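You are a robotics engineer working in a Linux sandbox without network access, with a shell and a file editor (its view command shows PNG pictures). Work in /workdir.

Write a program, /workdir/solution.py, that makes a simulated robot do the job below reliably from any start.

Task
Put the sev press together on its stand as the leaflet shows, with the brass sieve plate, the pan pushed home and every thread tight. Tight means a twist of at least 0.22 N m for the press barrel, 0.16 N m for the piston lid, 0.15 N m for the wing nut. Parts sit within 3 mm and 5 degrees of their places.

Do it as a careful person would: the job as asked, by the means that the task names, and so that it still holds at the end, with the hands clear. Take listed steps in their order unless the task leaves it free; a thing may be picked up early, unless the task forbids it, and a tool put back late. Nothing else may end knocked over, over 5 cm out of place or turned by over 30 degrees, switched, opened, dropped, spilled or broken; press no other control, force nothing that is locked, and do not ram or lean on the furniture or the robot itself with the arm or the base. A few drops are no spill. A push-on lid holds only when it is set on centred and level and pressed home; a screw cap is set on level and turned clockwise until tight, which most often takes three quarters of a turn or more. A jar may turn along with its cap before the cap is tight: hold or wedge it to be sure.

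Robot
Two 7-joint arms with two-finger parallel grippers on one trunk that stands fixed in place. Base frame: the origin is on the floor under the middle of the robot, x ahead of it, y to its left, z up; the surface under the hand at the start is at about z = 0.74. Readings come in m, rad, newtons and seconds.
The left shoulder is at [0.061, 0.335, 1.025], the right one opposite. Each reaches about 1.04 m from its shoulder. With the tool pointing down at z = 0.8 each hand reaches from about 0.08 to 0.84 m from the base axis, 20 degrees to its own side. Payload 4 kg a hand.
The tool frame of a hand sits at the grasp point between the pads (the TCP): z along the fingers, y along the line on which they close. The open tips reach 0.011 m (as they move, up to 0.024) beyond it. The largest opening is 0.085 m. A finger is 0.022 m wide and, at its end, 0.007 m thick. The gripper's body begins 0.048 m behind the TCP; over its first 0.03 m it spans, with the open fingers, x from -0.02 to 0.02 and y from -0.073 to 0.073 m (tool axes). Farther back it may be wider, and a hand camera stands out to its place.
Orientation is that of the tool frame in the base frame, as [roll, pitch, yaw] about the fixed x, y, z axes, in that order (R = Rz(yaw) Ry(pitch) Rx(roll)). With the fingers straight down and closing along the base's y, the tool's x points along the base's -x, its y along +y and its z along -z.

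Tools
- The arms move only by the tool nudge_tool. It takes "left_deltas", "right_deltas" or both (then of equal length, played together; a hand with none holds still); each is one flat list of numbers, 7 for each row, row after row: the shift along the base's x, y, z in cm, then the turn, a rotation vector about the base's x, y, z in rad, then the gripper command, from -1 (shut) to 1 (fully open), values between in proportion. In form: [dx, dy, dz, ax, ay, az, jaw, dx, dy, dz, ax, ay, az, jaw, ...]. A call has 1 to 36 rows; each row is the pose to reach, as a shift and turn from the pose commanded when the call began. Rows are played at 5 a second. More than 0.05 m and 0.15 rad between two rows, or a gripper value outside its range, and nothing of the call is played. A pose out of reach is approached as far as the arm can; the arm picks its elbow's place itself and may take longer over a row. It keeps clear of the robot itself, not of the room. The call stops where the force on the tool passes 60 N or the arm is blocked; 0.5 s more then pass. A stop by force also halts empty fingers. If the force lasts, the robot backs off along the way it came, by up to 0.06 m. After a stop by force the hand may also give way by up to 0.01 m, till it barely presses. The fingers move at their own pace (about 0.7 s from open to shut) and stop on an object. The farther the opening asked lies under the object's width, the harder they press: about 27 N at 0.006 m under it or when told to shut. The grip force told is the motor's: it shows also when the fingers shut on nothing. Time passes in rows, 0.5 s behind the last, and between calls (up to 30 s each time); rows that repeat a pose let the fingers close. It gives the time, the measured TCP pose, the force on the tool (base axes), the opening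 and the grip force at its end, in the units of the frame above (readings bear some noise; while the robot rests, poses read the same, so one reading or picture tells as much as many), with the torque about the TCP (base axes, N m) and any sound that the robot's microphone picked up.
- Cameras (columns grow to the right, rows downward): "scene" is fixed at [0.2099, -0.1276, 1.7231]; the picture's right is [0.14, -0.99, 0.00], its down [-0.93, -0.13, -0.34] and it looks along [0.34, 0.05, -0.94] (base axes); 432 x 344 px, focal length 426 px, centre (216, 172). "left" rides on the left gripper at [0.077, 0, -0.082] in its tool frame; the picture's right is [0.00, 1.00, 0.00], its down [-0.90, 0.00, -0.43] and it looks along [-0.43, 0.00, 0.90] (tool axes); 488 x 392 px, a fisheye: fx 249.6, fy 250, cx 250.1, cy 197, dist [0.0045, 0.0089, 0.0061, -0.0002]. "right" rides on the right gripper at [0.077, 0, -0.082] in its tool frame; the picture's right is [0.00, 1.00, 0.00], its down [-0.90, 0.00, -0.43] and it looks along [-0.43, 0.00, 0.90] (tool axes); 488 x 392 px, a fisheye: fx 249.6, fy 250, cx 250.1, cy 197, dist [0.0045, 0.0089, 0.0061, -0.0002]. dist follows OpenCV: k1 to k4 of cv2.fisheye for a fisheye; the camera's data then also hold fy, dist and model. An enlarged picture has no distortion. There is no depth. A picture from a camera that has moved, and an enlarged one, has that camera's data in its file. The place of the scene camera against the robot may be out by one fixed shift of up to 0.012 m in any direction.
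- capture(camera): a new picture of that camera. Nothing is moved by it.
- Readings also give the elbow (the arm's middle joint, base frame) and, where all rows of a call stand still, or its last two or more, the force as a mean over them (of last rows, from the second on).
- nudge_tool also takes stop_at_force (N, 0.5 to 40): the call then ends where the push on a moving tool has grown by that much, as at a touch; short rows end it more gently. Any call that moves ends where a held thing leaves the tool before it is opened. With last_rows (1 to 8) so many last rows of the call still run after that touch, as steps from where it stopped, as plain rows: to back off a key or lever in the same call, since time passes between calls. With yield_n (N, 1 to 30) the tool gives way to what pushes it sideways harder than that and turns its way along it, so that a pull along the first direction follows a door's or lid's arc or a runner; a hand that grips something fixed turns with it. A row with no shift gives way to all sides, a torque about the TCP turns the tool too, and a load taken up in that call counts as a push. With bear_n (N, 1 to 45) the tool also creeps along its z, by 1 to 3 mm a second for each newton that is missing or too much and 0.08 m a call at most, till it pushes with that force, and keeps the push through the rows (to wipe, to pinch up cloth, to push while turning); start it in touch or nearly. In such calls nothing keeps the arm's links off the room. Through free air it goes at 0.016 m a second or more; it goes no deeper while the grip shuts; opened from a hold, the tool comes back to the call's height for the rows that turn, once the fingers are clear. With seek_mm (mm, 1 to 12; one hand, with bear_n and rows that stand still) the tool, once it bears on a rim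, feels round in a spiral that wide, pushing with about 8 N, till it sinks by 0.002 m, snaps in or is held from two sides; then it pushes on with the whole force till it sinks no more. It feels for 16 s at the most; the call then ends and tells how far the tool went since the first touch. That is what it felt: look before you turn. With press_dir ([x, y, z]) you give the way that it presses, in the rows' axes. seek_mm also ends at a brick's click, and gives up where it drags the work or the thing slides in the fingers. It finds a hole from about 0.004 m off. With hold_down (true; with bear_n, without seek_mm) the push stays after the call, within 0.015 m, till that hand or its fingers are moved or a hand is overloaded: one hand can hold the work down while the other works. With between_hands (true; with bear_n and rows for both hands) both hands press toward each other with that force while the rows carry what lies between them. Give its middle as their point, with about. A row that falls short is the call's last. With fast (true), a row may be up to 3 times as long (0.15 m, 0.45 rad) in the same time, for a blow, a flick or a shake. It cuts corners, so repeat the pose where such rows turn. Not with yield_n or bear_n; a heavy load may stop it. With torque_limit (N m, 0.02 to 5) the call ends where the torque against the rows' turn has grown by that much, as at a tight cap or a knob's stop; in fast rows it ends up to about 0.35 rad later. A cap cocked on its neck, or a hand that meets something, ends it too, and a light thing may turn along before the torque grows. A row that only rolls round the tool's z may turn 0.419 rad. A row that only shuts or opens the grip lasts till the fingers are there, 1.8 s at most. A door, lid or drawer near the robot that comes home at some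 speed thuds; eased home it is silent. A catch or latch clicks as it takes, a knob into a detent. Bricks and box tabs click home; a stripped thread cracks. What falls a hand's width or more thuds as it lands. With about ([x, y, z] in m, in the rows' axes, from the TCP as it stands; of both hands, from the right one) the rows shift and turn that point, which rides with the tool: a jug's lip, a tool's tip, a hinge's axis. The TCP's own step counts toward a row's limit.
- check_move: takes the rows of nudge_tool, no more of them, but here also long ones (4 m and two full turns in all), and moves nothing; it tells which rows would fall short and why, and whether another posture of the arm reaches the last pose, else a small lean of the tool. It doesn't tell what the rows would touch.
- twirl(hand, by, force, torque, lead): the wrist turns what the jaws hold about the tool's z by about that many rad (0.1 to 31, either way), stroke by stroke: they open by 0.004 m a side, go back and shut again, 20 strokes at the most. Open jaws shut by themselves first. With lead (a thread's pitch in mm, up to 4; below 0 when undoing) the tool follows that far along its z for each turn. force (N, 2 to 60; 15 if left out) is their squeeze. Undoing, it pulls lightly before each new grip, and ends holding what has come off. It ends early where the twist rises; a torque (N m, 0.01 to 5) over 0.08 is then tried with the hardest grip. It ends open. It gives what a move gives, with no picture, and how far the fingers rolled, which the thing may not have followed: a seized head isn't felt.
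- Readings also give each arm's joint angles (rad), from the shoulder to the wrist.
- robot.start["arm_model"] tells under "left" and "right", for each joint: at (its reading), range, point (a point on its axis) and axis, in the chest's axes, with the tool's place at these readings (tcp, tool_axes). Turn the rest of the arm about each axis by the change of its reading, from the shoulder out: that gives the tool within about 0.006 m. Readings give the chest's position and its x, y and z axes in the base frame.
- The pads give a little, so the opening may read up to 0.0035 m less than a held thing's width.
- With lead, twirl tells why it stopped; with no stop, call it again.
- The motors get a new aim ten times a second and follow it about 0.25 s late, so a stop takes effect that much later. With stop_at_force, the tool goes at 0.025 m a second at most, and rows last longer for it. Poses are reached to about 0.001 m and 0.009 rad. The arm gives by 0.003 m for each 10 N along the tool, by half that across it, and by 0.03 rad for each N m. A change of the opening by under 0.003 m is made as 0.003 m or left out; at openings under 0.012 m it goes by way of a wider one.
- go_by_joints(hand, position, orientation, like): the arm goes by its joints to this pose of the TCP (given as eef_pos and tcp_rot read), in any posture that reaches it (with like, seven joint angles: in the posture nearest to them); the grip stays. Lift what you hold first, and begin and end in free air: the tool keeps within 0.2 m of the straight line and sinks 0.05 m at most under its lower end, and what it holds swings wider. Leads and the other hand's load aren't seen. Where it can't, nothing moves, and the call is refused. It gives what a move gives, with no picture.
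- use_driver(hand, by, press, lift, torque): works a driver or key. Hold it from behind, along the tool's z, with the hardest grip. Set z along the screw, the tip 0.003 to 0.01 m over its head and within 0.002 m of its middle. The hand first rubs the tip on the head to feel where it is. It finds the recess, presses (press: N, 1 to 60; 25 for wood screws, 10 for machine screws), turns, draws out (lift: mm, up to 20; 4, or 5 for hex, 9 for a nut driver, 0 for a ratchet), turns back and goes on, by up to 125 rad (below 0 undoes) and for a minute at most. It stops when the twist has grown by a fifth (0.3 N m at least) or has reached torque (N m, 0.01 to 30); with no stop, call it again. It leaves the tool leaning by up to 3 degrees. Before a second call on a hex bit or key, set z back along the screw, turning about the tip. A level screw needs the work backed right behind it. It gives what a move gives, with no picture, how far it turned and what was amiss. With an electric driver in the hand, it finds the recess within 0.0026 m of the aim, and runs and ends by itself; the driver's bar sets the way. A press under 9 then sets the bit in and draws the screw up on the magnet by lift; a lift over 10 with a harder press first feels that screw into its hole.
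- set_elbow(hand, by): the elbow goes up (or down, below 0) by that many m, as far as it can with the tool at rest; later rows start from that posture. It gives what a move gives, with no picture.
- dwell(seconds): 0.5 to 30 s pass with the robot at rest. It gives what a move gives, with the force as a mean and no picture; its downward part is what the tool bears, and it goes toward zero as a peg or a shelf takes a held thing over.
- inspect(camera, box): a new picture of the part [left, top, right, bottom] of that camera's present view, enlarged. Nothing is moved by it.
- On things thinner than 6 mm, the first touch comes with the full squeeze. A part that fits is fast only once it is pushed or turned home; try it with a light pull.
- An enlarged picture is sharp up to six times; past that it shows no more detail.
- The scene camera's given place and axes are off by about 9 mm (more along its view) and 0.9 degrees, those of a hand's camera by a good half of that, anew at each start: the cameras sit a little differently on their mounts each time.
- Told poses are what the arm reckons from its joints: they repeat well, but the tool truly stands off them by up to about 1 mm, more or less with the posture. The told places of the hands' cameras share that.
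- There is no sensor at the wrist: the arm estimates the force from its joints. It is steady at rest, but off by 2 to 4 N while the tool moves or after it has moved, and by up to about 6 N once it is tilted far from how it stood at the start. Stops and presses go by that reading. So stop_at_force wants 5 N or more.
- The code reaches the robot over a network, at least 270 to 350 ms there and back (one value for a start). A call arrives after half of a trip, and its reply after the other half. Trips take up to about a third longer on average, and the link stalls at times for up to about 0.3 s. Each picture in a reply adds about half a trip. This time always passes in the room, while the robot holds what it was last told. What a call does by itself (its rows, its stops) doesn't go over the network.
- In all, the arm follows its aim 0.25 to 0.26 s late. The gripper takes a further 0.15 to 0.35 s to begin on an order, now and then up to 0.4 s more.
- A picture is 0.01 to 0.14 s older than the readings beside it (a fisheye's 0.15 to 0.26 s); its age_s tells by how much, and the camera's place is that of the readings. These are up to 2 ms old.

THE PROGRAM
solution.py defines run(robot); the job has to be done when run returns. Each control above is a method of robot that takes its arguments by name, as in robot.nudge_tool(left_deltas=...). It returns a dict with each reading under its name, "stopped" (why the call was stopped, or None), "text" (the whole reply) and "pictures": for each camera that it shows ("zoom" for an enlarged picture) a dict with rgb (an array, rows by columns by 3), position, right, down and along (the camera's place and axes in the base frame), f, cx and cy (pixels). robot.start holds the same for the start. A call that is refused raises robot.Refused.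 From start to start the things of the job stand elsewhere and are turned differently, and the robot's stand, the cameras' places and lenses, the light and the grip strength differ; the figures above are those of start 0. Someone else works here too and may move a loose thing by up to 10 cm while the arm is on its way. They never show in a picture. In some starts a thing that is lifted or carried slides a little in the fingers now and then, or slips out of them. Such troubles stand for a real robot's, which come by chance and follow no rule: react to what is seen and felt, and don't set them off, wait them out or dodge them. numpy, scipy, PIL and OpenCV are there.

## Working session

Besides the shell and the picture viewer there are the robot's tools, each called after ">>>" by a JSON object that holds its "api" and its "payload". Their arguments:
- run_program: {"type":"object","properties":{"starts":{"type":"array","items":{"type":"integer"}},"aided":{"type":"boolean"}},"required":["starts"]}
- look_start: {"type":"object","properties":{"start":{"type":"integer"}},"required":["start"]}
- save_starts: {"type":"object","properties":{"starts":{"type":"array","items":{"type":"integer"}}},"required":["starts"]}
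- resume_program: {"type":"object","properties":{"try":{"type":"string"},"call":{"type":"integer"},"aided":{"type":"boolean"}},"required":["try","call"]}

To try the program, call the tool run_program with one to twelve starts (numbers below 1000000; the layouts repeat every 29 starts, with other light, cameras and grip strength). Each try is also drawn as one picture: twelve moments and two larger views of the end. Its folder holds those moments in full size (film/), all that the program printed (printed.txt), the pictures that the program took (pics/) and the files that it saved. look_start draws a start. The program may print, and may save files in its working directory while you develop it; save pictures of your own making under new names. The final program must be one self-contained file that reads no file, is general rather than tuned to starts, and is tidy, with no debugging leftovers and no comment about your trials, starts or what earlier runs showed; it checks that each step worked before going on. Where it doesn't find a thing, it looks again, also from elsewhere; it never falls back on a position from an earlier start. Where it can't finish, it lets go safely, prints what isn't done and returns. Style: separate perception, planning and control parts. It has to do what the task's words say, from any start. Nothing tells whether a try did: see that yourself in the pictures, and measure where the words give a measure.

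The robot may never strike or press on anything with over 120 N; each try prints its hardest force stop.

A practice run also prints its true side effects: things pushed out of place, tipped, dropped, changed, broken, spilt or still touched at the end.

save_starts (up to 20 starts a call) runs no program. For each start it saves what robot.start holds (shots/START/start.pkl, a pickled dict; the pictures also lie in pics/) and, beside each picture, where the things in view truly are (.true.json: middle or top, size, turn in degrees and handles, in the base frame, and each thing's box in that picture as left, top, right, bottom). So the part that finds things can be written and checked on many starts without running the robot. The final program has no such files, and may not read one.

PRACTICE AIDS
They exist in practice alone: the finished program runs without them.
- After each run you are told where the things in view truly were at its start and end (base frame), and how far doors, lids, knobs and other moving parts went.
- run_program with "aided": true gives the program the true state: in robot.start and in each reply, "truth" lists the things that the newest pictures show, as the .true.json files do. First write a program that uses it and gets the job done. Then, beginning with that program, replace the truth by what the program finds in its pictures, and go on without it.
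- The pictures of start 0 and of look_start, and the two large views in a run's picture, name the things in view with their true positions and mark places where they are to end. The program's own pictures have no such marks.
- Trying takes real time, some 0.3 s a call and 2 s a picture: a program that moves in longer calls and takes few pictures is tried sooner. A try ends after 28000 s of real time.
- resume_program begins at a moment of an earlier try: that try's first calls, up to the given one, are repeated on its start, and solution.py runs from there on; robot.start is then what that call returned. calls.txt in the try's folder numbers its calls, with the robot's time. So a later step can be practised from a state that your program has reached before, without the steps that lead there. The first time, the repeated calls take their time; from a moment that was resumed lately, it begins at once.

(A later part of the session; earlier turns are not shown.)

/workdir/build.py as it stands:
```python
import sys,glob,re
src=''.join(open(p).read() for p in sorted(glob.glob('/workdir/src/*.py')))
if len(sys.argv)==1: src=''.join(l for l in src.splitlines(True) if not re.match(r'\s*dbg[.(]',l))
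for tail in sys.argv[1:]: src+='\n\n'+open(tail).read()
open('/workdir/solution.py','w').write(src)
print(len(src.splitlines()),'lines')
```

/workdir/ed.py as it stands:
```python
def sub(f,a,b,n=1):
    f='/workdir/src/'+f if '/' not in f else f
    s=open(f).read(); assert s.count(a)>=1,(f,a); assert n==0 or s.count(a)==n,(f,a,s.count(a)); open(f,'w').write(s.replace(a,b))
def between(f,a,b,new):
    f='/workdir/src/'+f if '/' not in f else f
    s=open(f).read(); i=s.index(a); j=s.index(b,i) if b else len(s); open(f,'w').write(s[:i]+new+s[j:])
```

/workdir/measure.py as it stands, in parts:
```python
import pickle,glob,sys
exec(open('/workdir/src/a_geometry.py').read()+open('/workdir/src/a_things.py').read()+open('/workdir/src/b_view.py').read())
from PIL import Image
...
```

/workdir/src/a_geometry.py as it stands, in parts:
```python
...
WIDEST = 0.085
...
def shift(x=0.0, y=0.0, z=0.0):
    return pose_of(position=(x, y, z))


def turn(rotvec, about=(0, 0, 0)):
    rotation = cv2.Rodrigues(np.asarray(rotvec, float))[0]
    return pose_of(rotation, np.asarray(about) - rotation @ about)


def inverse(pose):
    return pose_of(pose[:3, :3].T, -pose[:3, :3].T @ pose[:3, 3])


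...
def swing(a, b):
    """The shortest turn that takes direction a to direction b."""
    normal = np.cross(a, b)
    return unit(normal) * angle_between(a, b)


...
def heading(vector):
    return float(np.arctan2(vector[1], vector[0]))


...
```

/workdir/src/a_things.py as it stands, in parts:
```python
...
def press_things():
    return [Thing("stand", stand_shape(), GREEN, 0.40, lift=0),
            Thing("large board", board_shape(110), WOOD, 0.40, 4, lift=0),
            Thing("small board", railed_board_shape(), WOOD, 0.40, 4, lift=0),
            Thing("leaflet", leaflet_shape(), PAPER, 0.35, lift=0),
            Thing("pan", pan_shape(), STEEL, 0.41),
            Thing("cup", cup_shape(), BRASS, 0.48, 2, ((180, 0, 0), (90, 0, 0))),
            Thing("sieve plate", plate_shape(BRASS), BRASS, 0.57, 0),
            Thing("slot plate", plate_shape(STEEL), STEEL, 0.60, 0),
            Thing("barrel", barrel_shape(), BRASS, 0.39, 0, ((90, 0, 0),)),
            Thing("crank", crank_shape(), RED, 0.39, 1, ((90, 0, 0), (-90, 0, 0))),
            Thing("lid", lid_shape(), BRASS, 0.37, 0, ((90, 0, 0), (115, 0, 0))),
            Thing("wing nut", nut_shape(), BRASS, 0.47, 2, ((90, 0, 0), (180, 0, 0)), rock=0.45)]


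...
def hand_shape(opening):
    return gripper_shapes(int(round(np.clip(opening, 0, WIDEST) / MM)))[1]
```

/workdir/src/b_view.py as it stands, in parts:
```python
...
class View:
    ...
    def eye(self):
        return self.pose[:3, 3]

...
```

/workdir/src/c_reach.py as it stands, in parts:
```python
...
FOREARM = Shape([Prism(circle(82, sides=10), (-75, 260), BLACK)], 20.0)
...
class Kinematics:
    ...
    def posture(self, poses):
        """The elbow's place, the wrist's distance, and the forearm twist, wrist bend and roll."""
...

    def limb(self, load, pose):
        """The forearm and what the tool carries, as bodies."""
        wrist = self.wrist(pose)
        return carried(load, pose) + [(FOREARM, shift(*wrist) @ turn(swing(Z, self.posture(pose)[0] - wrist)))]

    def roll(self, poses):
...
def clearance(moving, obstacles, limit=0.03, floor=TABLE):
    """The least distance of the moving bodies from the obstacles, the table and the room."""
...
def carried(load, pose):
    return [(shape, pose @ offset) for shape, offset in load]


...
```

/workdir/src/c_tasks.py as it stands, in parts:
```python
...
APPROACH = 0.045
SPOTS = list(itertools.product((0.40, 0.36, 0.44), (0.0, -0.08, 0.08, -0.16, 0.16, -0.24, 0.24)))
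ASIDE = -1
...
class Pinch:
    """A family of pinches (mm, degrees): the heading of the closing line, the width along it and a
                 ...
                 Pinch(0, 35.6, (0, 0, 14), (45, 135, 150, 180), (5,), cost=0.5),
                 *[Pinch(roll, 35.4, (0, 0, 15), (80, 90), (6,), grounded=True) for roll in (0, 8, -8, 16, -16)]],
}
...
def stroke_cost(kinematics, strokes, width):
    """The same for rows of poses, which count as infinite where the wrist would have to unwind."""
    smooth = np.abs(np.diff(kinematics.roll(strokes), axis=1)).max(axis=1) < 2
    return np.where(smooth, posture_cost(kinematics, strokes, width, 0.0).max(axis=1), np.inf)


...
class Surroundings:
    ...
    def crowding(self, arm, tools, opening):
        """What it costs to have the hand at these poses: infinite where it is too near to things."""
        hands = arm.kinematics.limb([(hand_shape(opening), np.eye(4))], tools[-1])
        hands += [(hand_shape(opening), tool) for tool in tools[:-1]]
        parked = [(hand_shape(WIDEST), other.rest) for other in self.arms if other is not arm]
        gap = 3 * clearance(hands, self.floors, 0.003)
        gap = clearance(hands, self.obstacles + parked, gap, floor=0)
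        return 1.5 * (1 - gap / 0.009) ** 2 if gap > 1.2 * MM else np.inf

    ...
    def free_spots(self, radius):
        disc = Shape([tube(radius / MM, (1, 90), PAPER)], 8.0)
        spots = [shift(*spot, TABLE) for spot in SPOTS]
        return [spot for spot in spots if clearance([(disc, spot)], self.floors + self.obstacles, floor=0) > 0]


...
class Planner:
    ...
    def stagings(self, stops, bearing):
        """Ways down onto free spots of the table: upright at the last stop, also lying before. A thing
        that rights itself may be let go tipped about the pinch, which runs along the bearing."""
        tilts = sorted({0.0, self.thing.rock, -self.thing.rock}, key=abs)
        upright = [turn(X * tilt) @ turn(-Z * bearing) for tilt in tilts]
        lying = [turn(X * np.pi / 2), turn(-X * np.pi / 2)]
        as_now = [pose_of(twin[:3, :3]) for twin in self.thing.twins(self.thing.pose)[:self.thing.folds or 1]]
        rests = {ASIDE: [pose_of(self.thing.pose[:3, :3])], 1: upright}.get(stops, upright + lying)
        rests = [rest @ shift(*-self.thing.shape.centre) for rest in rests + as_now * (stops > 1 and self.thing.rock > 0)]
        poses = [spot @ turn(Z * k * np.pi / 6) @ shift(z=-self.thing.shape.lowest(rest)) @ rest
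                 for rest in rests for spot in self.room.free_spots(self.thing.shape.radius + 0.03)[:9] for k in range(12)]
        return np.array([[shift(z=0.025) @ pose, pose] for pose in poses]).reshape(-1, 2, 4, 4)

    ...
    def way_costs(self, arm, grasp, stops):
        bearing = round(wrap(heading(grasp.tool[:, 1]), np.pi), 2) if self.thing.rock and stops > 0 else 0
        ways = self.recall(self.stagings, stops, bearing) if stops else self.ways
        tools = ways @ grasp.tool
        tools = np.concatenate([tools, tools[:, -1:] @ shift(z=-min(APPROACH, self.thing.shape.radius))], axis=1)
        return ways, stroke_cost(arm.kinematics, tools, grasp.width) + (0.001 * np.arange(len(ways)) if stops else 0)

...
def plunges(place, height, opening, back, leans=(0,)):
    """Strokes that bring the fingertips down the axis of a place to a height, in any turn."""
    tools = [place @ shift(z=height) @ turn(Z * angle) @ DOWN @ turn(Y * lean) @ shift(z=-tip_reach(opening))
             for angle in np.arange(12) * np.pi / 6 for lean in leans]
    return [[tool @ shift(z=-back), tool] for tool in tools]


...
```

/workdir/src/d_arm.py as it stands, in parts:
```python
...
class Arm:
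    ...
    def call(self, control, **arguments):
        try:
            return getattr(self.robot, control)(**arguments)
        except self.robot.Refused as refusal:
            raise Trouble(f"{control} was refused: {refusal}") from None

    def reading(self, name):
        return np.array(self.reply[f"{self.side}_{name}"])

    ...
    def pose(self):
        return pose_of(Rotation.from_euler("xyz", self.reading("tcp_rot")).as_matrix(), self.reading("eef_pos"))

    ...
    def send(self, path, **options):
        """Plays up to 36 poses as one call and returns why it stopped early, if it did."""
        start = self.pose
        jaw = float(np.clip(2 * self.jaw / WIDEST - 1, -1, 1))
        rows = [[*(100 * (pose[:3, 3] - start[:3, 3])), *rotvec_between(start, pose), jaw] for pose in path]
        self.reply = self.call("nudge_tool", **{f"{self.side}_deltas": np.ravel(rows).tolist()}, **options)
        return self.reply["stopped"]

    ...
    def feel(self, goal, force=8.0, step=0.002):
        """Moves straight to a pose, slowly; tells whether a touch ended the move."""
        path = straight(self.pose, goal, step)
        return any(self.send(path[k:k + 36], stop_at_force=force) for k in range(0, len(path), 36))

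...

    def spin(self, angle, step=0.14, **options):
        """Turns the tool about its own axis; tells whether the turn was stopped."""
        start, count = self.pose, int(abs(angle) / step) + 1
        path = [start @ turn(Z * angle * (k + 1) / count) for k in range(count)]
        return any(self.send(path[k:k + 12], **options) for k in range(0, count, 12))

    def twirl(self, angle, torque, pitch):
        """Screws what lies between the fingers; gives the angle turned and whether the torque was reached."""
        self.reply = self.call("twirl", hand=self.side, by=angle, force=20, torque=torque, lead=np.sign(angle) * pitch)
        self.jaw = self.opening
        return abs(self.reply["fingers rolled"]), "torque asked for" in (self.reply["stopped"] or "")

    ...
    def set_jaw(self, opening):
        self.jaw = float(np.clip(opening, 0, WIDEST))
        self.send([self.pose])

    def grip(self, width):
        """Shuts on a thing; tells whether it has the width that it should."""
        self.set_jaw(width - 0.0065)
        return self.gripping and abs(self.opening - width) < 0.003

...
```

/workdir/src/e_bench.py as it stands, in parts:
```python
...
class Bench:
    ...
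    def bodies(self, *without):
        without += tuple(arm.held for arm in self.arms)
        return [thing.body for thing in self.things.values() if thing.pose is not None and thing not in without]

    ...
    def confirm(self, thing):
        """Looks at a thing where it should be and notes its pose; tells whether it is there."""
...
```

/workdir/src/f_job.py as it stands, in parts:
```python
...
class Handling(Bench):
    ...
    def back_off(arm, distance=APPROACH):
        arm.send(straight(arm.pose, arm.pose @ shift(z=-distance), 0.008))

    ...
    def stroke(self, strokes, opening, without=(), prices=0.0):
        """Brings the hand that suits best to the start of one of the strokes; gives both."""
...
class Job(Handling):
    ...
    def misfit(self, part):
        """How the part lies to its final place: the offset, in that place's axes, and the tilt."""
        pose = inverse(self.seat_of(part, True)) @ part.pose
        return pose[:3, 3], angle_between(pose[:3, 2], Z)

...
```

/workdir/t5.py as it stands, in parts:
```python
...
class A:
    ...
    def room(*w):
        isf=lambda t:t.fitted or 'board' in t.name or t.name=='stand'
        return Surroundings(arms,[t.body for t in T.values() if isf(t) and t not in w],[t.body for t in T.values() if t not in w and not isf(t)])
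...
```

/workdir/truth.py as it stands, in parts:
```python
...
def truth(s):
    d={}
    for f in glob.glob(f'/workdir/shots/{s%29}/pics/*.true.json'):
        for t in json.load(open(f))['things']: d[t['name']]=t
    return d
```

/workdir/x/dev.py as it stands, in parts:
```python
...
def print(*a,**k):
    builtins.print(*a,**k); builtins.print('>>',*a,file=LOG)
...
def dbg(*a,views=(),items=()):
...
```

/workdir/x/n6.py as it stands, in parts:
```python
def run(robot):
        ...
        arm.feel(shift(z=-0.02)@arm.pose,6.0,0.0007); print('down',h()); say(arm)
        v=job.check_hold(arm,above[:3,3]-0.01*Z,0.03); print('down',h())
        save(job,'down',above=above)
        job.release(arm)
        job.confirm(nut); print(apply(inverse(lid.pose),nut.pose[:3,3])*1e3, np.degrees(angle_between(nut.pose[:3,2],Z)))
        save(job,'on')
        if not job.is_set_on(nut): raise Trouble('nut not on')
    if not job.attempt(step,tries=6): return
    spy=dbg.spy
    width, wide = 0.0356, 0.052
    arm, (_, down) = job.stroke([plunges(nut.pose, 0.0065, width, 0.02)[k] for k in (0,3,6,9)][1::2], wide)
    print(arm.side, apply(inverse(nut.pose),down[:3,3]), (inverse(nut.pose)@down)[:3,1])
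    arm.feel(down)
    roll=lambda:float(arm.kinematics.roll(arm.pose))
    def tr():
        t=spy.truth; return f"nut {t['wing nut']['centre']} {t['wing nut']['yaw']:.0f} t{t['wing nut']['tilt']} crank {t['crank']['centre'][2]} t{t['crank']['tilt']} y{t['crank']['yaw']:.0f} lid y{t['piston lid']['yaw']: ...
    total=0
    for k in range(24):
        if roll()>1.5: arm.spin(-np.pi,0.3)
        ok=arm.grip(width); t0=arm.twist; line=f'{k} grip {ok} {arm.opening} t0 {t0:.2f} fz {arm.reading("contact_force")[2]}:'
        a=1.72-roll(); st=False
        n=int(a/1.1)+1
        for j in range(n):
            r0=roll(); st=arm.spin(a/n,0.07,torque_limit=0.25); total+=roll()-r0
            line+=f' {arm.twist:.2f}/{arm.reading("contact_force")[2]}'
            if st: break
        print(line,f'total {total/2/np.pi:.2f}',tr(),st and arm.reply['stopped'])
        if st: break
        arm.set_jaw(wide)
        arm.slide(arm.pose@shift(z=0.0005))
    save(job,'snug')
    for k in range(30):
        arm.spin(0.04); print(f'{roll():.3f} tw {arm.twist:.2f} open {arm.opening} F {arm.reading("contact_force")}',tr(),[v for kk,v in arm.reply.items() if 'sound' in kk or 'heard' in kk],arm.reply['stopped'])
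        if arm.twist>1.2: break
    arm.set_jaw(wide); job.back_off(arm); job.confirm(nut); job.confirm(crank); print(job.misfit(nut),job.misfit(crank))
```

```bash
cd /workdir && python - <<'E'
from ed import *
sub('c_tasks.py','''                 *[Pinch(roll, 35.4, (0, 0, 15), (80, 90), (6,), grounded=True) for roll in (0, 8, -8, 16, -16)]],''',
'''                 Pinch(0, 35.4, (0, 0, 15), (120,), (3.5,), grounded=True),
                 *[Pinch(roll, 35.4, (0, 0, 15), (80, 90), (6,), grounded=True) for roll in (0, 8, -8, 16, -16)]],''')
sub('a_things.py','((90, 0, 0), (180, 0, 0)), rock=0.45)','((90, 0, 0), (120, 0, 0), (180, 0, 0)), rock=0.45)')
sub('c_tasks.py','''SPOTS = list(itertools.product((0.40, 0.36, 0.44), (0.0, -0.08, 0.08, -0.16, 0.16, -0.24, 0.24)))''',
'''SPOTS = list(itertools.product((0.35, 0.40, 0.45), 0.08 * np.arange(-5, 6)))
BEST_SPOT = np.array([0.40, 0.0])''')
sub('c_tasks.py','''for spot in self.room.free_spots(self.thing.shape.radius + 0.03)[:9] for k in range(12)]''','''for spot in self.room.free_spots(self.thing.shape.radius + 0.03) for k in range(12)]''')
sub('c_tasks.py','''        return ways, stroke_cost(arm.kinematics, tools, grasp.width) + (0.001 * np.arange(len(ways)) if stops else 0)''',
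'''        prices = 0.5 * np.linalg.norm(ways[:, -1, :2, 3] - BEST_SPOT, axis=1) + 0.5 * np.abs(np.prod(ways[:, -1, 2, 1:3], axis=1))
        return ways, stroke_cost(arm.kinematics, tools, grasp.width) + prices * (stops != 0)''')
sub('c_tasks.py','''        hands = arm.kinematics.limb([(hand_shape(opening), np.eye(4))], tools[-1])
        hands += [(hand_shape(opening), tool) for tool in tools[:-1]]
        parked = [(hand_shape(WIDEST), other.rest) for other in self.arms if other is not arm]
        gap = 3 * clearance(hands, self.floors, 0.003)
        gap = clearance(hands, self.obstacles + parked, gap, floor=0)
''','''        hands = [(hand_shape(opening), tool) for tool in tools]
        forearms = [arm.kinematics.forearm(tools[k]) for k in {0, len(tools) - 1}]
        parked = [(hand_shape(WIDEST), other.rest) for other in self.arms if other is not arm]
        gap = 3 * clearance(hands, self.floors, 0.003)
        gap = clearance(hands, self.obstacles + parked, gap, floor=0)
        gap = clearance(forearms, self.floors + self.obstacles + parked, gap + 0.006) - 0.006
''')
sub('c_reach.py','''    def limb(self, load, pose):
        """The forearm and what the tool carries, as bodies."""
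        wrist = self.wrist(pose)
        return carried(load, pose) + [(FOREARM, shift(*wrist) @ turn(swing(Z, self.posture(pose)[0] - wrist)))]
''','''    def forearm(self, pose):
        wrist = self.wrist(pose)
        return FOREARM, shift(*wrist) @ turn(swing(Z, self.posture(pose)[0] - wrist))

    def limb(self, load, pose):
        """What the tool carries and the forearm, as bodies."""
        return carried(load, pose) + [self.forearm(pose)]
''')
E
python build.py x/dev.py; cat lib.py | head -30; (python t5.py 0 2 4 6 7 8 13 > o1.txt 2>&1 & python t5.py 17 18 19 20 21 23 25 > o2.txt 2>&1; wait); cat o1.txt o2.txt
```

```text
2271 lines
import pickle,glob,sys,time
exec(''.join(open(p).read() for p in sorted(glob.glob('/workdir/src/*.py'))))
def dbg(*a,**k): pass
from PIL import Image
def overlay(view,items,sc=1.5,text=None):
    im=cv2.resize(view.raw,None,fx=sc,fy=sc,interpolation=cv2.INTER_CUBIC)
    for k,(shape,pose) in enumerate(items):
        e=shape.seen_from(apply(inverse(pose),view.eye))
        e=e.take(view.sees(apply(pose,e.points),items[:k]+items[k+1:]))
        for u,o,c in zip((view.project(apply(pose,e.points))+0.5)*sc-0.5,e.outline,e.contour):
            cv2.circle(im,(int(u[0]*16),int(u[1]*16)),12,(255,0,255) if o else (0,200,255) if c else (255,60,0),-1,cv2.LINE_AA,4)
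    if text: cv2.putText(im,text,(3,14),0,0.45,(255,255,255),3);cv2.putText(im,text,(3,14),0,0.45,(0,0,0),1)
    return im
def mont(ims,cols=3,name='/workdir/v/a.png'):
    W=max(i.shape[1] for i in ims);H=max(i.shape[0] for i in ims);cols=min(cols,len(ims))
    im=Image.new('RGB',(W*cols,H*((len(ims)+cols-1)//cols)))
    for k,i in enumerate(ims): im.paste(Image.fromarray(i),((k%cols)*W,(k//cols)*H))
    im.save(name)
def data(s): return pickle.load(open(f'/workdir/data/{s}.pkl','rb'))
STARTS=sorted(int(f.split('/')[-1][:-4]) for f in glob.glob('/workdir/data/[0-9]*.pkl'))
def mk(e,cams): return View(e['pic'],cams[e['side']],e['opening'])
def cams_for(d):
    cams={s:Camera() for s in('left','right')}
    for s in cams: cams[s].balance([e for e in d['views'] if e['tag']=='survey' and e['side']==s][0]['pic']['rgb'])
    for e in d['views']: cams[e['side']].compare(e['pic'],e['tool'])
    return cams
def shares(v):
    im=np.zeros(v.rgb.shape,np.float32)
    for m,c in ((BRASS,(1,1,0)),(GREEN,(0,1,0)),(RED,(1,0,0)),(WOOD,(.2,.2,.9)),(STEEL,(.3,.3,.3))): im+=v.share(m)[...,None]*np.float32(c)
    return (np.clip(im,0,1)*255).astype(np.uint8)
0 shift [0. 0. 0.] slack 39 push True | pan: [0l c0.5 1>0 w3] | cup: [0r c0.2 0>0 w58] | plate: [0l c0.2 0>0 w49] | barrel: [1r c0.4 45>45 w50] [0r c0.1 0>0 w50] | lid: [1r c0.5 45>45 w59] [0r c0.2 0>0 w59] | crank: [0r c1.0 0>0 w20] | nut: [2r c1.3 0>0 w35 7s] [1l c2.0 0>64 w35] [0r c0.2 0>0 w36]
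2 shift [-20.   0.   0.] drag True slack 16 push True | pan: [0l c0.7 0>0 w3] | cup: [0l c0.2 0>0 w58] | plate: [0l c0.2 0>0 w49] | barrel: [1r c0.5 35>55 w50] [0l c0.1 0>0 w50] | lid: [2r c0.5 29>25 w59] [1r c0.6 45>45 w59] [0l c0.3 0>0 w59] | crank: NONE seat1 [-1r c1.1 17>17 w12 4s] [1l c1.1 25>65 w17] [0r c1.3 15>15 w20] | nut: [1r c1.9 0>64 w35] [0l c0.4 0>0 w36]
4 shift [0. 0. 0.] slack 15 push True | pan: [0l c1.1 15>23 w3] | cup: [0l c0.3 0>0 w58] | plate: [0l c0.2 0>0 w49] | barrel: [1r c0.3 45>45 w50] [0l c0.1 0>0 w50] | lid: [2r c0.4 29>0 w59] [1l c1.0 38>55 w59] [0l c0.2 0>0 w59] | crank: [0r c0.6 15>15 w20] | nut: NONE seat1 [-1r c1.3 17>17 w12] [1l c2.0 0>64 w35] [0l c0.5 15>15 w36]
6 shift [0. 0. 0.] slack 60 push True | pan: [0l c0.5 0>0 w3] | cup: [0l c0.3 0>0 w58] | plate: [0l c0.2 0>0 w49] | barrel: [1l c0.5 47>45 w50] [0r c0.1 0>0 w50] | lid: [0r c0.2 0>0 w59] | crank: [0l c0.3 11>0 w20] | nut: NONE seat1 [-1r c1.4 17>17 w15] [1l c2.0 0>64 w35] [0r c0.6 15>15 w36]
7 shift [-42. -13.   0.] drag True slack 9 push True | pan: NONE seat0 STUCK | cup: [0l c0.4 15>15 w58] | plate: [0r c0.3 12>12 w49] | barrel: [1r c0.3 45>45 w50] [0r c0.1 0>0 w50] | lid: [2r c0.2 0>0 w59] [1l c0.6 45>45 w59] [0r c0.4 0>0 w59] | crank: [0r c0.4 5>15 w20] | nut: [2r c1.4 0>0 w35 7s] [1l c2.0 0>64 w35] [0l c0.5 15>15 w36]
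8 shift [0. 0. 0.] slack 33 push True | pan: [0l c0.5 0>0 w3] | cup: [0r c0.4 1>15 w58] | plate: [0r c0.3 12>12 w49] | barrel: [1r c2.8 38>65 w50] [0r c0.1 0>0 w50] | lid: [1r c0.5 45>45 w59] [0r c0.2 0>0 w59] | crank: [0r c0.3 0>0 w20] | nut: [1r c1.9 0>64 w35] [0l c0.6 15>15 w36]
/workdir/t5.py:35: RuntimeWarning: invalid value encountered in arccos
  lean=lambda p:np.degrees(np.arccos(-(p@m.grasp.tool)[2,2]))
13 shift [-20.   0.   0.] drag True slack 26 push True | pan: [0l c0.5 0>0 w3] | cup: [0l c0.2 0>0 w58] | plate: [0l c0.2 0>0 w49] | barrel: [0r c0.2 0>0 w50] | lid: [1l c0.4 55>35 w59] [0l c0.2 0>0 w59] | crank: [1r c0.5 35>35 w17] [0l c0.4 0>0 w20] | nut: NONE seat1 [-1l c1.3 nan>nan w37 5s] [1l c1.9 0>64 w35] [0l c0.3 0>0 w36]
17 shift [-28.   0.   0.] drag True slack 16 push True | pan: [0l c1.2 15>23 w3] | cup: [0l c0.2 0>0 w58] | plate: [0l c0.3 12>12 w49] | barrel: [2r c0.3 25>25 w50] [1r c0.3 45>45 w50] [0l c0.1 0>0 w50] | lid: [1r c0.7 47>45 w59] [0l c0.3 0>0 w59] | crank: [0r c1.6 15>15 w20] | nut: [1r c2.1 8>54 w35] [0l c0.8 15>15 w36]
18 shift [-20.   0.   0.] drag True slack 22 push True | pan: [0l c0.7 0>35 w3] | cup: [0l c0.3 0>0 w58] | plate: [0r c0.3 12>12 w49] | barrel: [1r c0.3 45>45 w50] [0r c0.1 0>0 w50] | lid: [2r c0.2 0>0 w59] [1l c0.6 45>45 w59] [0r c0.3 0>0 w59] | crank: [0l c1.1 26>15 w20] | nut: [1r c1.9 0>64 w35] [0r c0.3 0>0 w36]
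19 shift [-20.   0.   0.] drag True slack 16 push True | pan: [1l c0.3 0>0 w3] [0r c0.6 0>0 w3] | cup: [0r c0.2 0>0 w58] | plate: [0r c0.3 12>12 w49] | barrel: [1r c0.3 23>55 w50] [0r c0.1 0>0 w50] | lid: [1r c0.9 52>45 w59] [0r c0.3 0>0 w59] | crank: [0r c0.9 0>0 w20] | nut: NONE seat1 [-1r c1.8 17>17 w15] [1l c2.0 0>64 w35] [0r c0.5 15>15 w36]
20 shift [0. 0. 0.] slack 44 push True | pan: [0l c0.5 0>0 w3] | cup: [0l c0.2 0>0 w58] | plate: [0l c0.2 0>0 w49] | barrel: [2r c0.3 25>25 w50] [1r c0.3 45>45 w50] [0l c0.1 0>0 w50] | lid: [1r c0.5 45>45 w59] [0l c0.2 0>0 w59] | crank: [2l c1.3 12>0 w17] [1r c1.2 35>55 w17] [0l c0.4 0>0 w20] | nut: NONE seat1 [-1r c2.3 17>17 w20] NONE seat1 [-1l c1.4 0>0 w36 40s] NONE seat1 [-1l c1.3 0>0 w36 40s] NONE seat1 [-1l c1.3 0>0 w36 41s]
21 shift [-42. -13.   0.] drag True slack 7 push True | pan: NONE seat0 STUCK | cup: [0r c0.5 17>0 w58] | plate: [0l c0.3 12>12 w49] | barrel: [1r c1.2 29>65 w50] [0r c0.1 0>0 w50] | lid: [1r c0.7 47>45 w59] [0r c0.4 0>0 w59] | crank: [0r c0.6 15>15 w20] | nut: [2r c1.5 0>0 w35 6s] [1l c2.0 0>64 w35] [0l c0.5 15>15 w36]
23 shift [0. 0. 0.] slack 45 push True | pan: [0l c0.5 0>0 w3] | cup: [0l c0.3 0>0 w58] | plate: [0l c0.2 0>0 w49] | barrel: [1r c0.9 45>45 w50] [0l c0.1 0>0 w50] | lid: NONE seat1 [-1r c2.2 17>17 w20 4s] [2r c0.3 0>25 w59] [1l c1.4 45>55 w59] [0l c0.2 0>0 w59] | crank: [0r c0.3 12>0 w20] | nut: [0l c0.5 17>0 w36]
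25 shift [-42. -13.   0.] drag True slack 13 push True | pan: [0l c0.9 15>15 w3] | cup: [0l c0.4 15>15 w58] | plate: [0l c0.3 12>12 w49] | barrel: [1r c0.6 38>55 w50] [0r c0.1 0>0 w50] | lid: [1r c0.9 52>45 w59] [0r c0.3 0>0 w59] | crank: [0r c0.7 14>0 w20] | nut: [1r c2.0 0>64 w35] [0l c0.7 15>15 w36]
```

```bash
cd /workdir && python - <<'E'
from ed import *
between('d_arm.py','    def spin(self','    def twirl(','''    def spin(self, start, angle, step=0.14, pitch=0.0, **options):
        """Turns the tool about the axis of a pose, following a thread; gives the pose that it has
        come to on that axis, and whether the turn was stopped."""
        def turned(by):
            return start @ shift(z=pitch * by / (2 * np.pi)) @ turn(Z * by)

        count = int(abs(angle) / step) + 1
        for angles in np.array_split(np.linspace(0, angle, count + 1)[1:], int(abs(angle) / 1.7) + 1):
            if self.send([turned(by) for by in angles], **options):
                return turned(angles[-1] + heading((inverse(turned(angles[-1])) @ self.pose)[:, 0])), True
        return turned(angle), False

''')
a=open('x/n6.py').read()
head=a[:a.index("    spy=dbg.spy")]
open('x/n9.py','w').write(head+'''    spy=dbg.spy
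    width, wide = 0.0152, 0.05
    place=shift(*lid.pose[:2,3],nut.pose[2,3])@turn(Z*heading(nut.pose[:,0]))
    arm, (_, tool) = job.stroke([plunges(place, 0.005, width, 0.025)[k] for k in (0,6)], wide)
    arm.feel(tool)
    roll=lambda p=None:float(arm.kinematics.roll(arm.pose if p is None else p))
    def tr():
        t=spy.truth; return f"nut {t['wing nut']['centre']} {t['wing nut']['yaw']:.0f} t{t['wing nut']['tilt']} crank t{t['crank']['tilt']} y{t['crank']['yaw']:.0f} lid y{t['piston lid']['yaw']:.0f} t{t['piston lid']['tilt']}"
    def dw():
        o=[]
        for _ in range(4):
            arm.reply=arm.call('dwell',seconds=1.0); o.append(round(arm.twist,2))
        return o
    for k in range(18):
        if roll(tool)>1.0: tool,_=arm.spin(tool,-np.pi)
        ok=arm.grip(width)
        tool,st=arm.spin(tool,1.6-roll(tool),0.07,0.001,torque_limit=0.35)
        print(k,f'{ok} {arm.opening} tw {arm.twist:.2f} roll {roll():.2f}',arm.reading('contact_force'),tr(),st and arm.reply['stopped'][:60])
        if st:
            print('dwell',dw())
            if k>10: break
        arm.set_jaw(wide)
        if st: print('open',dw())
        if not ok: return
    for k in range(22):
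        tool,_=arm.spin(tool,0.03)
        print(f'roll {roll():.3f} tw {arm.twist:.2f} open {arm.opening} F {arm.reading("contact_force")}',tr(),[v for kk,v in arm.reply.items() if 'sound' in kk or 'heard' in kk],arm.reply['stopped'])
        if arm.twist>0.9: break
    print('dwell',dw()); print(arm.reply['text'][-300:])
    arm.set_jaw(wide); print('open',dw(),tr()); job.back_off(arm); job.confirm(nut); job.confirm(crank); print(job.misfit(nut),job.misfit(crank))
''')
E
python build.py x/dev.py x/n9.py
```

```text
2333 lines
```

>>> {"api": "resume_program", "payload": {"try": "028_start0", "call": 402, "aided": true}}

```text
start 0: the program ran to its end; ended at 1784 s after 186 calls; force stops 0; side effects: none; picture: runs/039_start0/film.png
truly, at the start (base frame, m): press stand middle [0.583, -0.035, 0.777], turned -85.0 degrees; catch pan middle [0.666, 0.234, 0.771], turned -95.0 degrees; lugged cup middle [0.514, 0.175, 0.762], turned -169.0 degrees; brass sieve plate middle [0.603, 0.124, 0.759], turned -95.0 degrees; crank middle [0.507, -0.415, 0.759], turned -22.0 degrees; press barrel middle [0.593, -0.174, 0.775], turned 136.0 degrees; piston lid middle [0.672, -0.327, 0.779], turned -161.0 degrees; wing nut middle [0.605, -0.317, 0.757], turned -98.0 degrees; barrel board middle [0.602, -0.274, 0.748], turned -87.0 degrees; cup and plate board middle [0.619, 0.183, 0.749], turned -95.0 degrees; steel slot plate middle [0.678, 0.118, 0.759], turned -95.0 degrees
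truly, at the end (base frame, m): press stand middle [0.583, -0.035, 0.777], turned -85.0 degrees; catch pan middle [0.6, -0.034, 0.769], turned -85.0 degrees; lugged cup middle [0.61, -0.033, 0.808], turned -85.0 degrees; crank middle [0.638, -0.022, 0.941], turned 20.0 degrees; press barrel middle [0.61, -0.033, 0.844], turned 173.0 degrees; piston lid middle [0.61, -0.033, 0.904], turned -159.0 degrees; wing nut middle [0.61, -0.033, 0.944], turned -6.0 degrees; steel slot plate middle [0.678, 0.118, 0.759], turned -95.0 degrees; cup and plate board middle [0.619, 0.183, 0.749], turned -95.0 degrees; press leaflet middle [0.873, -0.041, 0.873], turned -92.0 degrees; barrel board middle [0.602, -0.274, 0.748], turned -87.0 degrees
 lid y-158 t0 [] None
roll 0.556 tw 0.33 open 0.0148 F [0.5 4.7 2.1] nut [0.61, -0.032, 0.944] 23 t0 crank t0 y21 lid y-158 t0 [] None
roll 0.581 tw 0.39 open 0.0151 F [-0.6  4.5  3.8] nut [0.611, -0.032, 0.944] 21 t0 crank t0 y21 lid y-158 t0 [] None
roll 0.613 tw 0.39 open 0.0151 F [-1.   4.2  2.1] nut [0.61, -0.032, 0.944] 20 t0 crank t0 y21 lid y-158 t0 [] None
roll 0.640 tw 0.35 open 0.0151 F [-0.4  3.9  2.4] nut [0.61, -0.033, 0.944] 18 t0 crank t0 y21 lid y-158 t0 [] None
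roll 0.675 tw 0.29 open 0.0151 F [0.  4.1 3. ] nut [0.61, -0.033, 0.944] 17 t0 crank t0 y21 lid y-158 t0 [] None
roll 0.699 tw 0.41 open 0.0151 F [0.5 4.4 4.2] nut [0.61, -0.033, 0.944] 15 t0 crank t0 y21 lid y-158 t0 [] None
roll 0.734 tw 0.33 open 0.0155 F [0.8 4.2 3.3] nut [0.61, -0.033, 0.944] 14 t0 crank t0 y21 lid y-158 t0 [] None
roll 0.762 tw 0.35 open 0.0155 F [0.7 4.1 4.1] nut [0.61, -0.033, 0.944] 12 t0 crank t0 y21 lid y-158 t0 [] None
roll 0.791 tw 0.40 open 0.0155 F [0.7 3.  4.8] nut [0.61, -0.033, 0.944] 10 t0 crank t0 y21 lid y-158 t0 [] None
roll 0.821 tw 0.35 open 0.0155 F [0.9 4.8 4.6] nut [0.61, -0.033, 0.944] 9 t0 crank t0 y21 lid y-159 t0 [] None
roll 0.855 tw 0.42 open 0.0155 F [0.1 3.3 5.1] nut [0.61, -0.033, 0.944] 7 t0 crank t0 y21 lid y-159 t0 [] None
roll 0.883 tw 0.57 open 0.0155 F [-0.2  2.3  4.5] nut [0.611, -0.033, 0.944] 5 t0 crank t0 y21 lid y-159 t0 [] None
roll 0.915 tw 0.53 open 0.0155 F [0.1 2.6 4.9] nut [0.61, -0.033, 0.944] 4 t0 crank t0 y20 lid y-159 t0 [] None
roll 0.942 tw 0.46 open 0.0155 F [-0.3  2.   5.1] nut [0.611, -0.033, 0.944] 2 t0 crank t0 y20 lid y-159 t0 [] None
roll 0.969 tw 0.45 open 0.0155 F [0.9 2.2 4.2] nut [0.61, -0.033, 0.944] 0 t0 crank t0 y20 lid y-159 t0 [] None
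roll 1.004 tw 0.42 open 0.0155 F [1.  2.8 4.2] nut [0.61, -0.033, 0.944] -2 t0 crank t0 y20 lid y-159 t0 [] None
roll 1.029 tw 0.40 open 0.0155 F [1.4 3.7 5.2] nut [0.61, -0.033, 0.944] -3 t0 crank t0 y20 lid y-159 t0 [] None
dwell [0.19, 0.11, 0.09, 0.08]
orque: [0.03, -0.02, 0.08]
right_opening: 0.0144
right_grasp_force: 18.4
right_joint angles: [0.545, 0.833, 0.14, 0.853, -0.106, 1.459, -0.986]
right_elbow: [0.329, -0.1729, 1.307]
chest position: [-0.0001, 0.0001, 1.0246]
chest axes: [[1.0, 0.0, 0.0001], [0.0, 1.0, -0.0001], [-0.0001, 0.0001, 1.0]]
open [-0.11, -0.13, -0.12, -0.13] nut [0.61, -0.033, 0.944] -6 t0 crank t0 y20 lid y-159 t0
(array([-0.0003, -0.0014,  0.0069]), 0.00010766320046729512) (array([ 0.0003, -0.0003,  0.    ]), 0.0011524608901797523)
```

```bash
cd /workdir; cut -c1-180 runs/039_start0/log.txt | grep -v "examine\|hover\|floor\|in hand" | head -100
```

```text
>> True True
411 plan wing nut 2 right c2.4 lean 2>2 w35 o57
422 grip 35.6mm 35.4mm [0.3 0.2 2.6]
>> Trouble: the right arm was stopped: stopped in row 2 (right hand): the held thing left the tool; the commanded pose is now the measured one.
425 == trouble cpu 13 rss 218 clock 1346.2
>> Looking for the wing nut.
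446 plan wing nut 0 left c0.7 lean 15>15 w36 o58
454 grip 35.6mm 35.6mm [1.4 1.8 1.2]
456 == above cpu 30 rss 272 clock 1421.6
457 base lid 0.0mm at[610 -32 904] tilt0 yaw-164 err[0 0 0] T0,-157 d[0.3 0.4 0. ] 0.0deg
>> down [-0.9037 -0.8949 76.8582]
>>  pos [606.4 -29.4 972.1] F [0.6 1.7 2.2] T [-0.37  0.2  -0.07] open 0.0356 | stopped in row 21 (left hand): the force on the tool changed by as much as was asked; the commanded 
>> down [-0.8386 -1.0268 76.5487]
461 == down cpu 30 rss 272 clock 1429.0
>> [-0.2542 -1.4218 75.9275] 0.028101743508544448
467 == on cpu 31 rss 272 clock 1440.6
>> 0 True 0.0148 tw -0.04 roll 1.60 [0.1 3.8 4.4] nut [0.61, -0.032, 0.949] -61 t0 crank t5 y22 lid y-157 t0 False
>> 1 True 0.0148 tw -0.06 roll 1.60 [-0.3  1.  -0.3] nut [0.61, -0.033, 0.949] 120 t0 crank t5 y22 lid y-158 t0 False
>> 2 True 0.0148 tw -0.17 roll 1.60 [ 1.4 -0.5 -3.2] nut [0.609, -0.032, 0.948] -59 t0 crank t5 y22 lid y-158 t0 False
>> 3 True 0.0148 tw -0.11 roll 1.60 [0.6 0.  0.4] nut [0.609, -0.032, 0.948] 122 t0 crank t5 y23 lid y-157 t0 False
>> 4 True 0.0148 tw -0.11 roll 1.60 [ 0.5 -1.8  0.6] nut [0.61, -0.033, 0.947] -57 t0 crank t5 y22 lid y-157 t0 False
>> 5 True 0.0148 tw -0.05 roll 1.61 [ 0.8 -1.5  2.6] nut [0.61, -0.033, 0.947] 124 t0 crank t5 y22 lid y-157 t0 False
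>> 6 True 0.0148 tw -0.11 roll 1.60 [0.8 1.  0.4] nut [0.61, -0.032, 0.946] -54 t0 crank t5 y23 lid y-157 t0 False
>> 7 True 0.014 tw -0.16 roll 1.60 [ 1.2  1.  -0.1] nut [0.61, -0.033, 0.946] 139 t0 crank t5 y23 lid y-157 t0 False
>> 8 True 0.014 tw -0.07 roll 1.60 [ 0.1  0.2 -0.1] nut [0.61, -0.033, 0.945] -41 t0 crank t5 y23 lid y-157 t0 False
>> 9 True 0.014 tw -0.20 roll 1.60 [1.  3.3 2.7] nut [0.61, -0.033, 0.945] 139 t0 crank t5 y22 lid y-157 t0 False
>> 10 True 0.014 tw -0.11 roll 1.60 [-0.6  0.1  0.7] nut [0.61, -0.033, 0.944] -41 t0 crank t3 y22 lid y-157 t0 False
>> 11 True 0.014 tw -0.07 roll 1.61 [1.6 0.5 0.4] nut [0.609, -0.031, 0.944] 138 t0 crank t1 y22 lid y-157 t0 False
>> 12 True 0.014 tw -0.05 roll 0.37 [ 0.3  1.4 -0.3] nut [0.61, -0.032, 0.944] 31 t0 crank t0 y22 lid y-158 t0 stopped in row 6 (right hand): the torque grew by the amount
>> dwell [-0.06, -0.04, -0.05, -0.04]
>> roll 0.389 tw 0.06 open 0.014 F [ 0.5  1.9 -0.3] nut [0.61, -0.032, 0.944] 30 t0 crank t0 y22 lid y-158 t0 [] None
>> roll 0.429 tw 0.20 open 0.0148 F [-1.4  2.5  1.9] nut [0.611, -0.032, 0.944] 29 t0 crank t0 y22 lid y-158 t0 [] None
>> roll 0.467 tw 0.25 open 0.0148 F [0.1 4.2 0.8] nut [0.609, -0.032, 0.944] 28 t0 crank t0 y22 lid y-158 t0 [] None
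>> roll 0.487 tw 0.23 open 0.0148 F [-0.1  5.1  1.7] nut [0.61, -0.032, 0.944] 26 t0 crank t0 y22 lid y-158 t0 [] None
>> roll 0.518 tw 0.39 open 0.0148 F [0.2 3.9 3.3] nut [0.61, -0.032, 0.944] 25 t0 crank t0 y21 lid y-158 t0 [] None
>> roll 0.556 tw 0.33 open 0.0148 F [0.5 4.7 2.1] nut [0.61, -0.032, 0.944] 23 t0 crank t0 y21 lid y-158 t0 [] None
>> roll 0.581 tw 0.39 open 0.0151 F [-0.6  4.5  3.8] nut [0.611, -0.032, 0.944] 21 t0 crank t0 y21 lid y-158 t0 [] None
>> roll 0.613 tw 0.39 open 0.0151 F [-1.   4.2  2.1] nut [0.61, -0.032, 0.944] 20 t0 crank t0 y21 lid y-158 t0 [] None
>> roll 0.640 tw 0.35 open 0.0151 F [-0.4  3.9  2.4] nut [0.61, -0.033, 0.944] 18 t0 crank t0 y21 lid y-158 t0 [] None
>> roll 0.675 tw 0.29 open 0.0151 F [0.  4.1 3. ] nut [0.61, -0.033, 0.944] 17 t0 crank t0 y21 lid y-158 t0 [] None
>> roll 0.699 tw 0.41 open 0.0151 F [0.5 4.4 4.2] nut [0.61, -0.033, 0.944] 15 t0 crank t0 y21 lid y-158 t0 [] None
>> roll 0.734 tw 0.33 open 0.0155 F [0.8 4.2 3.3] nut [0.61, -0.033, 0.944] 14 t0 crank t0 y21 lid y-158 t0 [] None
>> roll 0.762 tw 0.35 open 0.0155 F [0.7 4.1 4.1] nut [0.61, -0.033, 0.944] 12 t0 crank t0 y21 lid y-158 t0 [] None
>> roll 0.791 tw 0.40 open 0.0155 F [0.7 3.  4.8] nut [0.61, -0.033, 0.944] 10 t0 crank t0 y21 lid y-158 t0 [] None
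>> roll 0.821 tw 0.35 open 0.0155 F [0.9 4.8 4.6] nut [0.61, -0.033, 0.944] 9 t0 crank t0 y21 lid y-159 t0 [] None
>> roll 0.855 tw 0.42 open 0.0155 F [0.1 3.3 5.1] nut [0.61, -0.033, 0.944] 7 t0 crank t0 y21 lid y-159 t0 [] None
>> roll 0.883 tw 0.57 open 0.0155 F [-0.2  2.3  4.5] nut [0.611, -0.033, 0.944] 5 t0 crank t0 y21 lid y-159 t0 [] None
>> roll 0.915 tw 0.53 open 0.0155 F [0.1 2.6 4.9] nut [0.61, -0.033, 0.944] 4 t0 crank t0 y20 lid y-159 t0 [] None
>> roll 0.942 tw 0.46 open 0.0155 F [-0.3  2.   5.1] nut [0.611, -0.033, 0.944] 2 t0 crank t0 y20 lid y-159 t0 [] None
>> roll 0.969 tw 0.45 open 0.0155 F [0.9 2.2 4.2] nut [0.61, -0.033, 0.944] 0 t0 crank t0 y20 lid y-159 t0 [] None
>> roll 1.004 tw 0.42 open 0.0155 F [1.  2.8 4.2] nut [0.61, -0.033, 0.944] -2 t0 crank t0 y20 lid y-159 t0 [] None
>> roll 1.029 tw 0.40 open 0.0155 F [1.4 3.7 5.2] nut [0.61, -0.033, 0.944] -3 t0 crank t0 y20 lid y-159 t0 [] None
>> dwell [0.19, 0.11, 0.09, 0.08]
>> orque: [0.03, -0.02, 0.08]
right_opening: 0.0144
right_grasp_force: 18.4
right_joint angles: [0.545, 0.833, 0.14, 0.853, -0.106, 1.459, -0.986]
right_elbow: [0.329, -0.1729, 1.307]
chest position: [-0.0001, 0.0001, 1.0246]
chest axes: [[1.0, 0.0, 0.0001], [0.0, 1.0, -0.0001], [-0.0001, 0.0001, 1.0]]
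>> open [-0.11, -0.13, -0.12, -0.13] nut [0.61, -0.033, 0.944] -6 t0 crank t0 y20 lid y-159 t0
>> (array([-0.0003, -0.0014,  0.0069]), 0.00010766320046729512) (array([ 0.0003, -0.0003,  0.    ]), 0.0011524608901797523)
```

```bash
cd /workdir && grep "^467 examine\|^46. examine" runs/039_start0/log.txt; python - <<'E'
a=open('x/n9.py').read()
head=a[:a.index("    for k in range(22):")]
open('x/n10.py','w').write(head+'''    print(spy.truth['wing nut']); print(sorted(arm.reply))
    def steps(n,a):
        nonlocal tool
        line=''
        for k in range(n):
            tool,_=arm.spin(tool,a); t=spy.truth
            line+=f" {(t['wing nut']['yaw']-t['piston lid']['yaw'])%360:.0f}:{arm.twist:.2f}"
            if 'sound' in arm.reply['text'] or 'hear' in arm.reply['text'] or 'crack' in arm.reply['text']: line+=arm.reply['text'][-200:]
            if abs(arm.twist)>1.1: break
        print(line,'| dwell',dw(),arm.opening,tr())
    arm.set_jaw(wide)
    if roll(tool)>0.3: tool,_=arm.spin(tool,-np.pi)
    arm.grip(width)
    steps(5,0.04); steps(24,-0.06); steps(24,0.06)
    for _ in range(4): steps(10,0.06)
    steps(24,-0.06)
    arm.set_jaw(wide); print('open',dw(),tr()); job.back_off(arm)
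''')
E
python build.py x/dev.py x/n10.py
```

```text
467 examine wing nut 0.47 at[610 -31 950] tilt0 yaw60 err[0 1 0] T0,60 d[-0.7  0.2 -0.6] 0.9deg
2344 lines
```

>>> {"api": "resume_program", "payload": {"try": "028_start0", "call": 402, "aided": true}}

```text
start 0: the program ran to its end; ended at 1998 s after 329 calls; force stops 0; side effects: none; picture: runs/040_start0/film.png
truly, at the start (base frame, m): press stand middle [0.583, -0.035, 0.777], turned -85.0 degrees; catch pan middle [0.666, 0.234, 0.771], turned -95.0 degrees; lugged cup middle [0.514, 0.175, 0.762], turned -169.0 degrees; brass sieve plate middle [0.603, 0.124, 0.759], turned -95.0 degrees; crank middle [0.507, -0.415, 0.759], turned -22.0 degrees; press barrel middle [0.593, -0.174, 0.775], turned 136.0 degrees; piston lid middle [0.672, -0.327, 0.779], turned -161.0 degrees; wing nut middle [0.605, -0.317, 0.757], turned -98.0 degrees; barrel board middle [0.602, -0.274, 0.748], turned -87.0 degrees; cup and plate board middle [0.619, 0.183, 0.749], turned -95.0 degrees; steel slot plate middle [0.678, 0.118, 0.759], turned -95.0 degrees
truly, at the end (base frame, m): press stand middle [0.583, -0.035, 0.777], turned -85.0 degrees; catch pan middle [0.6, -0.034, 0.769], turned -85.0 degrees; lugged cup middle [0.61, -0.033, 0.808], turned -84.0 degrees; crank middle [0.633, -0.013, 0.941], turned 39.0 degrees; press barrel middle [0.61, -0.033, 0.844], turned 171.0 degrees; piston lid middle [0.61, -0.033, 0.904], turned -140.0 degrees; wing nut middle [0.61, -0.033, 0.944], turned -4.0 degrees; steel slot plate middle [0.678, 0.118, 0.759], turned -95.0 degrees; press leaflet middle [0.873, -0.041, 0.873], turned -92.0 degrees; cup and plate board middle [0.619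, 0.183, 0.749], turned -95.0 degrees; barrel board middle [0.602, -0.274, 0.748], turned -87.0 degrees
'size': [0.036, 0.015, 0.021], 'yaw': 109.0, 'tilt': 0, 'foot_top_z': [0.933, 0.954]}
['chest axes', 'chest position', 'clock', 'left_contact_force', 'left_eef_pos', 'left_elbow', 'left_ft_torque', 'left_grasp_force', 'left_joint angles', 'left_mean force', 'left_opening', 'left_tcp_rot', 'pictures', 'right_contact_force', 'right_eef_pos', 'right_elbow', 'right_ft_torque', 'right_grasp_force', 'right_joint angles', 'right_mean force', 'right_opening', 'right_tcp_rot', 'stopped', 'text', 'truth']
 266:0.10 263:0.22 261:0.15 260:0.06 257:0.20 | dwell [0.05, 0.01, 0.01, -0.01] 0.014 nut [0.61, -0.033, 0.944] 98 t0 crank t0 y21 lid y-158 t0
 255:-0.31 256:-0.33 256:-0.23 257:-0.21 257:-0.20 257:-0.29 258:-0.22 258:-0.14 258:-0.07 258:-0.12 258:-0.24 258:-0.19 258:-0.06 258:-0.12 258:-0.30 259:-0.34 262:-0.21 265:-0.30 269:-0.20 272:-0.23 276:-0.19 279:-0.30 283:-0.27 286:-0.24 | dwell [-0.21, -0.22, -0.23, -0.22] 0.014 nut [0.61, -0.033, 0.944] 133 t0 crank t0 y26 lid y-153 t0
 285:-0.10 282:-0.12 280:-0.05 277:0.02 275:0.04 274:0.03 274:0.01 274:-0.01 274:-0.03 274:-0.10 274:-0.12 274:-0.09 274:-0.06 274:-0.06 274:-0.13 274:-0.22 274:-0.23 273:-0.06 271:0.03 267:0.11 264:0.10 263:0.07 260:0.12 256:0.17 | dwell [0.07, 0.04, 0.02, 0.02] 0.014 nut [0.61, -0.033, 0.944] 98 t0 crank t0 y22 lid y-157 t0
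 254:0.21 251:0.18 248:0.17 245:0.34 241:0.12 238:0.28 235:0.47 232:0.55 229:0.45 227:0.58 | dwell [0.3, 0.17, 0.1, 0.07] 0.0144 nut [0.61, -0.033, 0.944] 64 t0 crank t0 y21 lid y-158 t0
 221:0.38 221:0.60 219:0.59 216:0.58 213:0.59 210:0.74 205:0.53 203:0.58 200:0.88 199:0.72 | dwell [0.46, 0.37, 0.3, 0.23] 0.0148 nut [0.61, -0.033, 0.944] 31 t0 crank t0 y19 lid y-160 t0
 190:0.36 188:0.54 186:0.50 184:0.77 181:0.70 179:0.61 178:0.82 175:0.86 172:0.92 169:0.85 | dwell [0.58, 0.55, 0.46, 0.4] 0.0166 nut [0.61, -0.032, 0.944] -1 t0 crank t0 y17 lid y-161 t0
 159:0.56 158:0.77 156:0.73 154:0.75 151:0.90 149:0.85 146:0.87 144:0.83 141:0.91 138:1.02 | dwell [0.63, 0.6, 0.57, 0.55] 0.0184 nut [0.61, -0.032, 0.944] -31 t0 crank t0 y16 lid y-163 t0
 132:0.40 132:0.14 132:-0.18 132:-0.15 132:-0.25 132:-0.29 132:-0.28 132:-0.25 132:-0.11 132:-0.13 132:-0.26 132:-0.16 132:-0.12 132:-0.16 132:-0.02 132:-0.14 132:-0.26 133:-0.40 134:-0.44 134:-0.46 135:-0.35 135:-0.30 136:-0.21 136:-0.26 | dwell [-0.25, -0.26, -0.24, -0.25] 0.014 nut [0.61, -0.033, 0.944] -4 t0 crank t0 y39 lid y-140 t0
open [-0.12, -0.13, -0.13, -0.13] nut [0.61, -0.033, 0.944] -4 t0 crank t0 y39 lid y-140 t0
```

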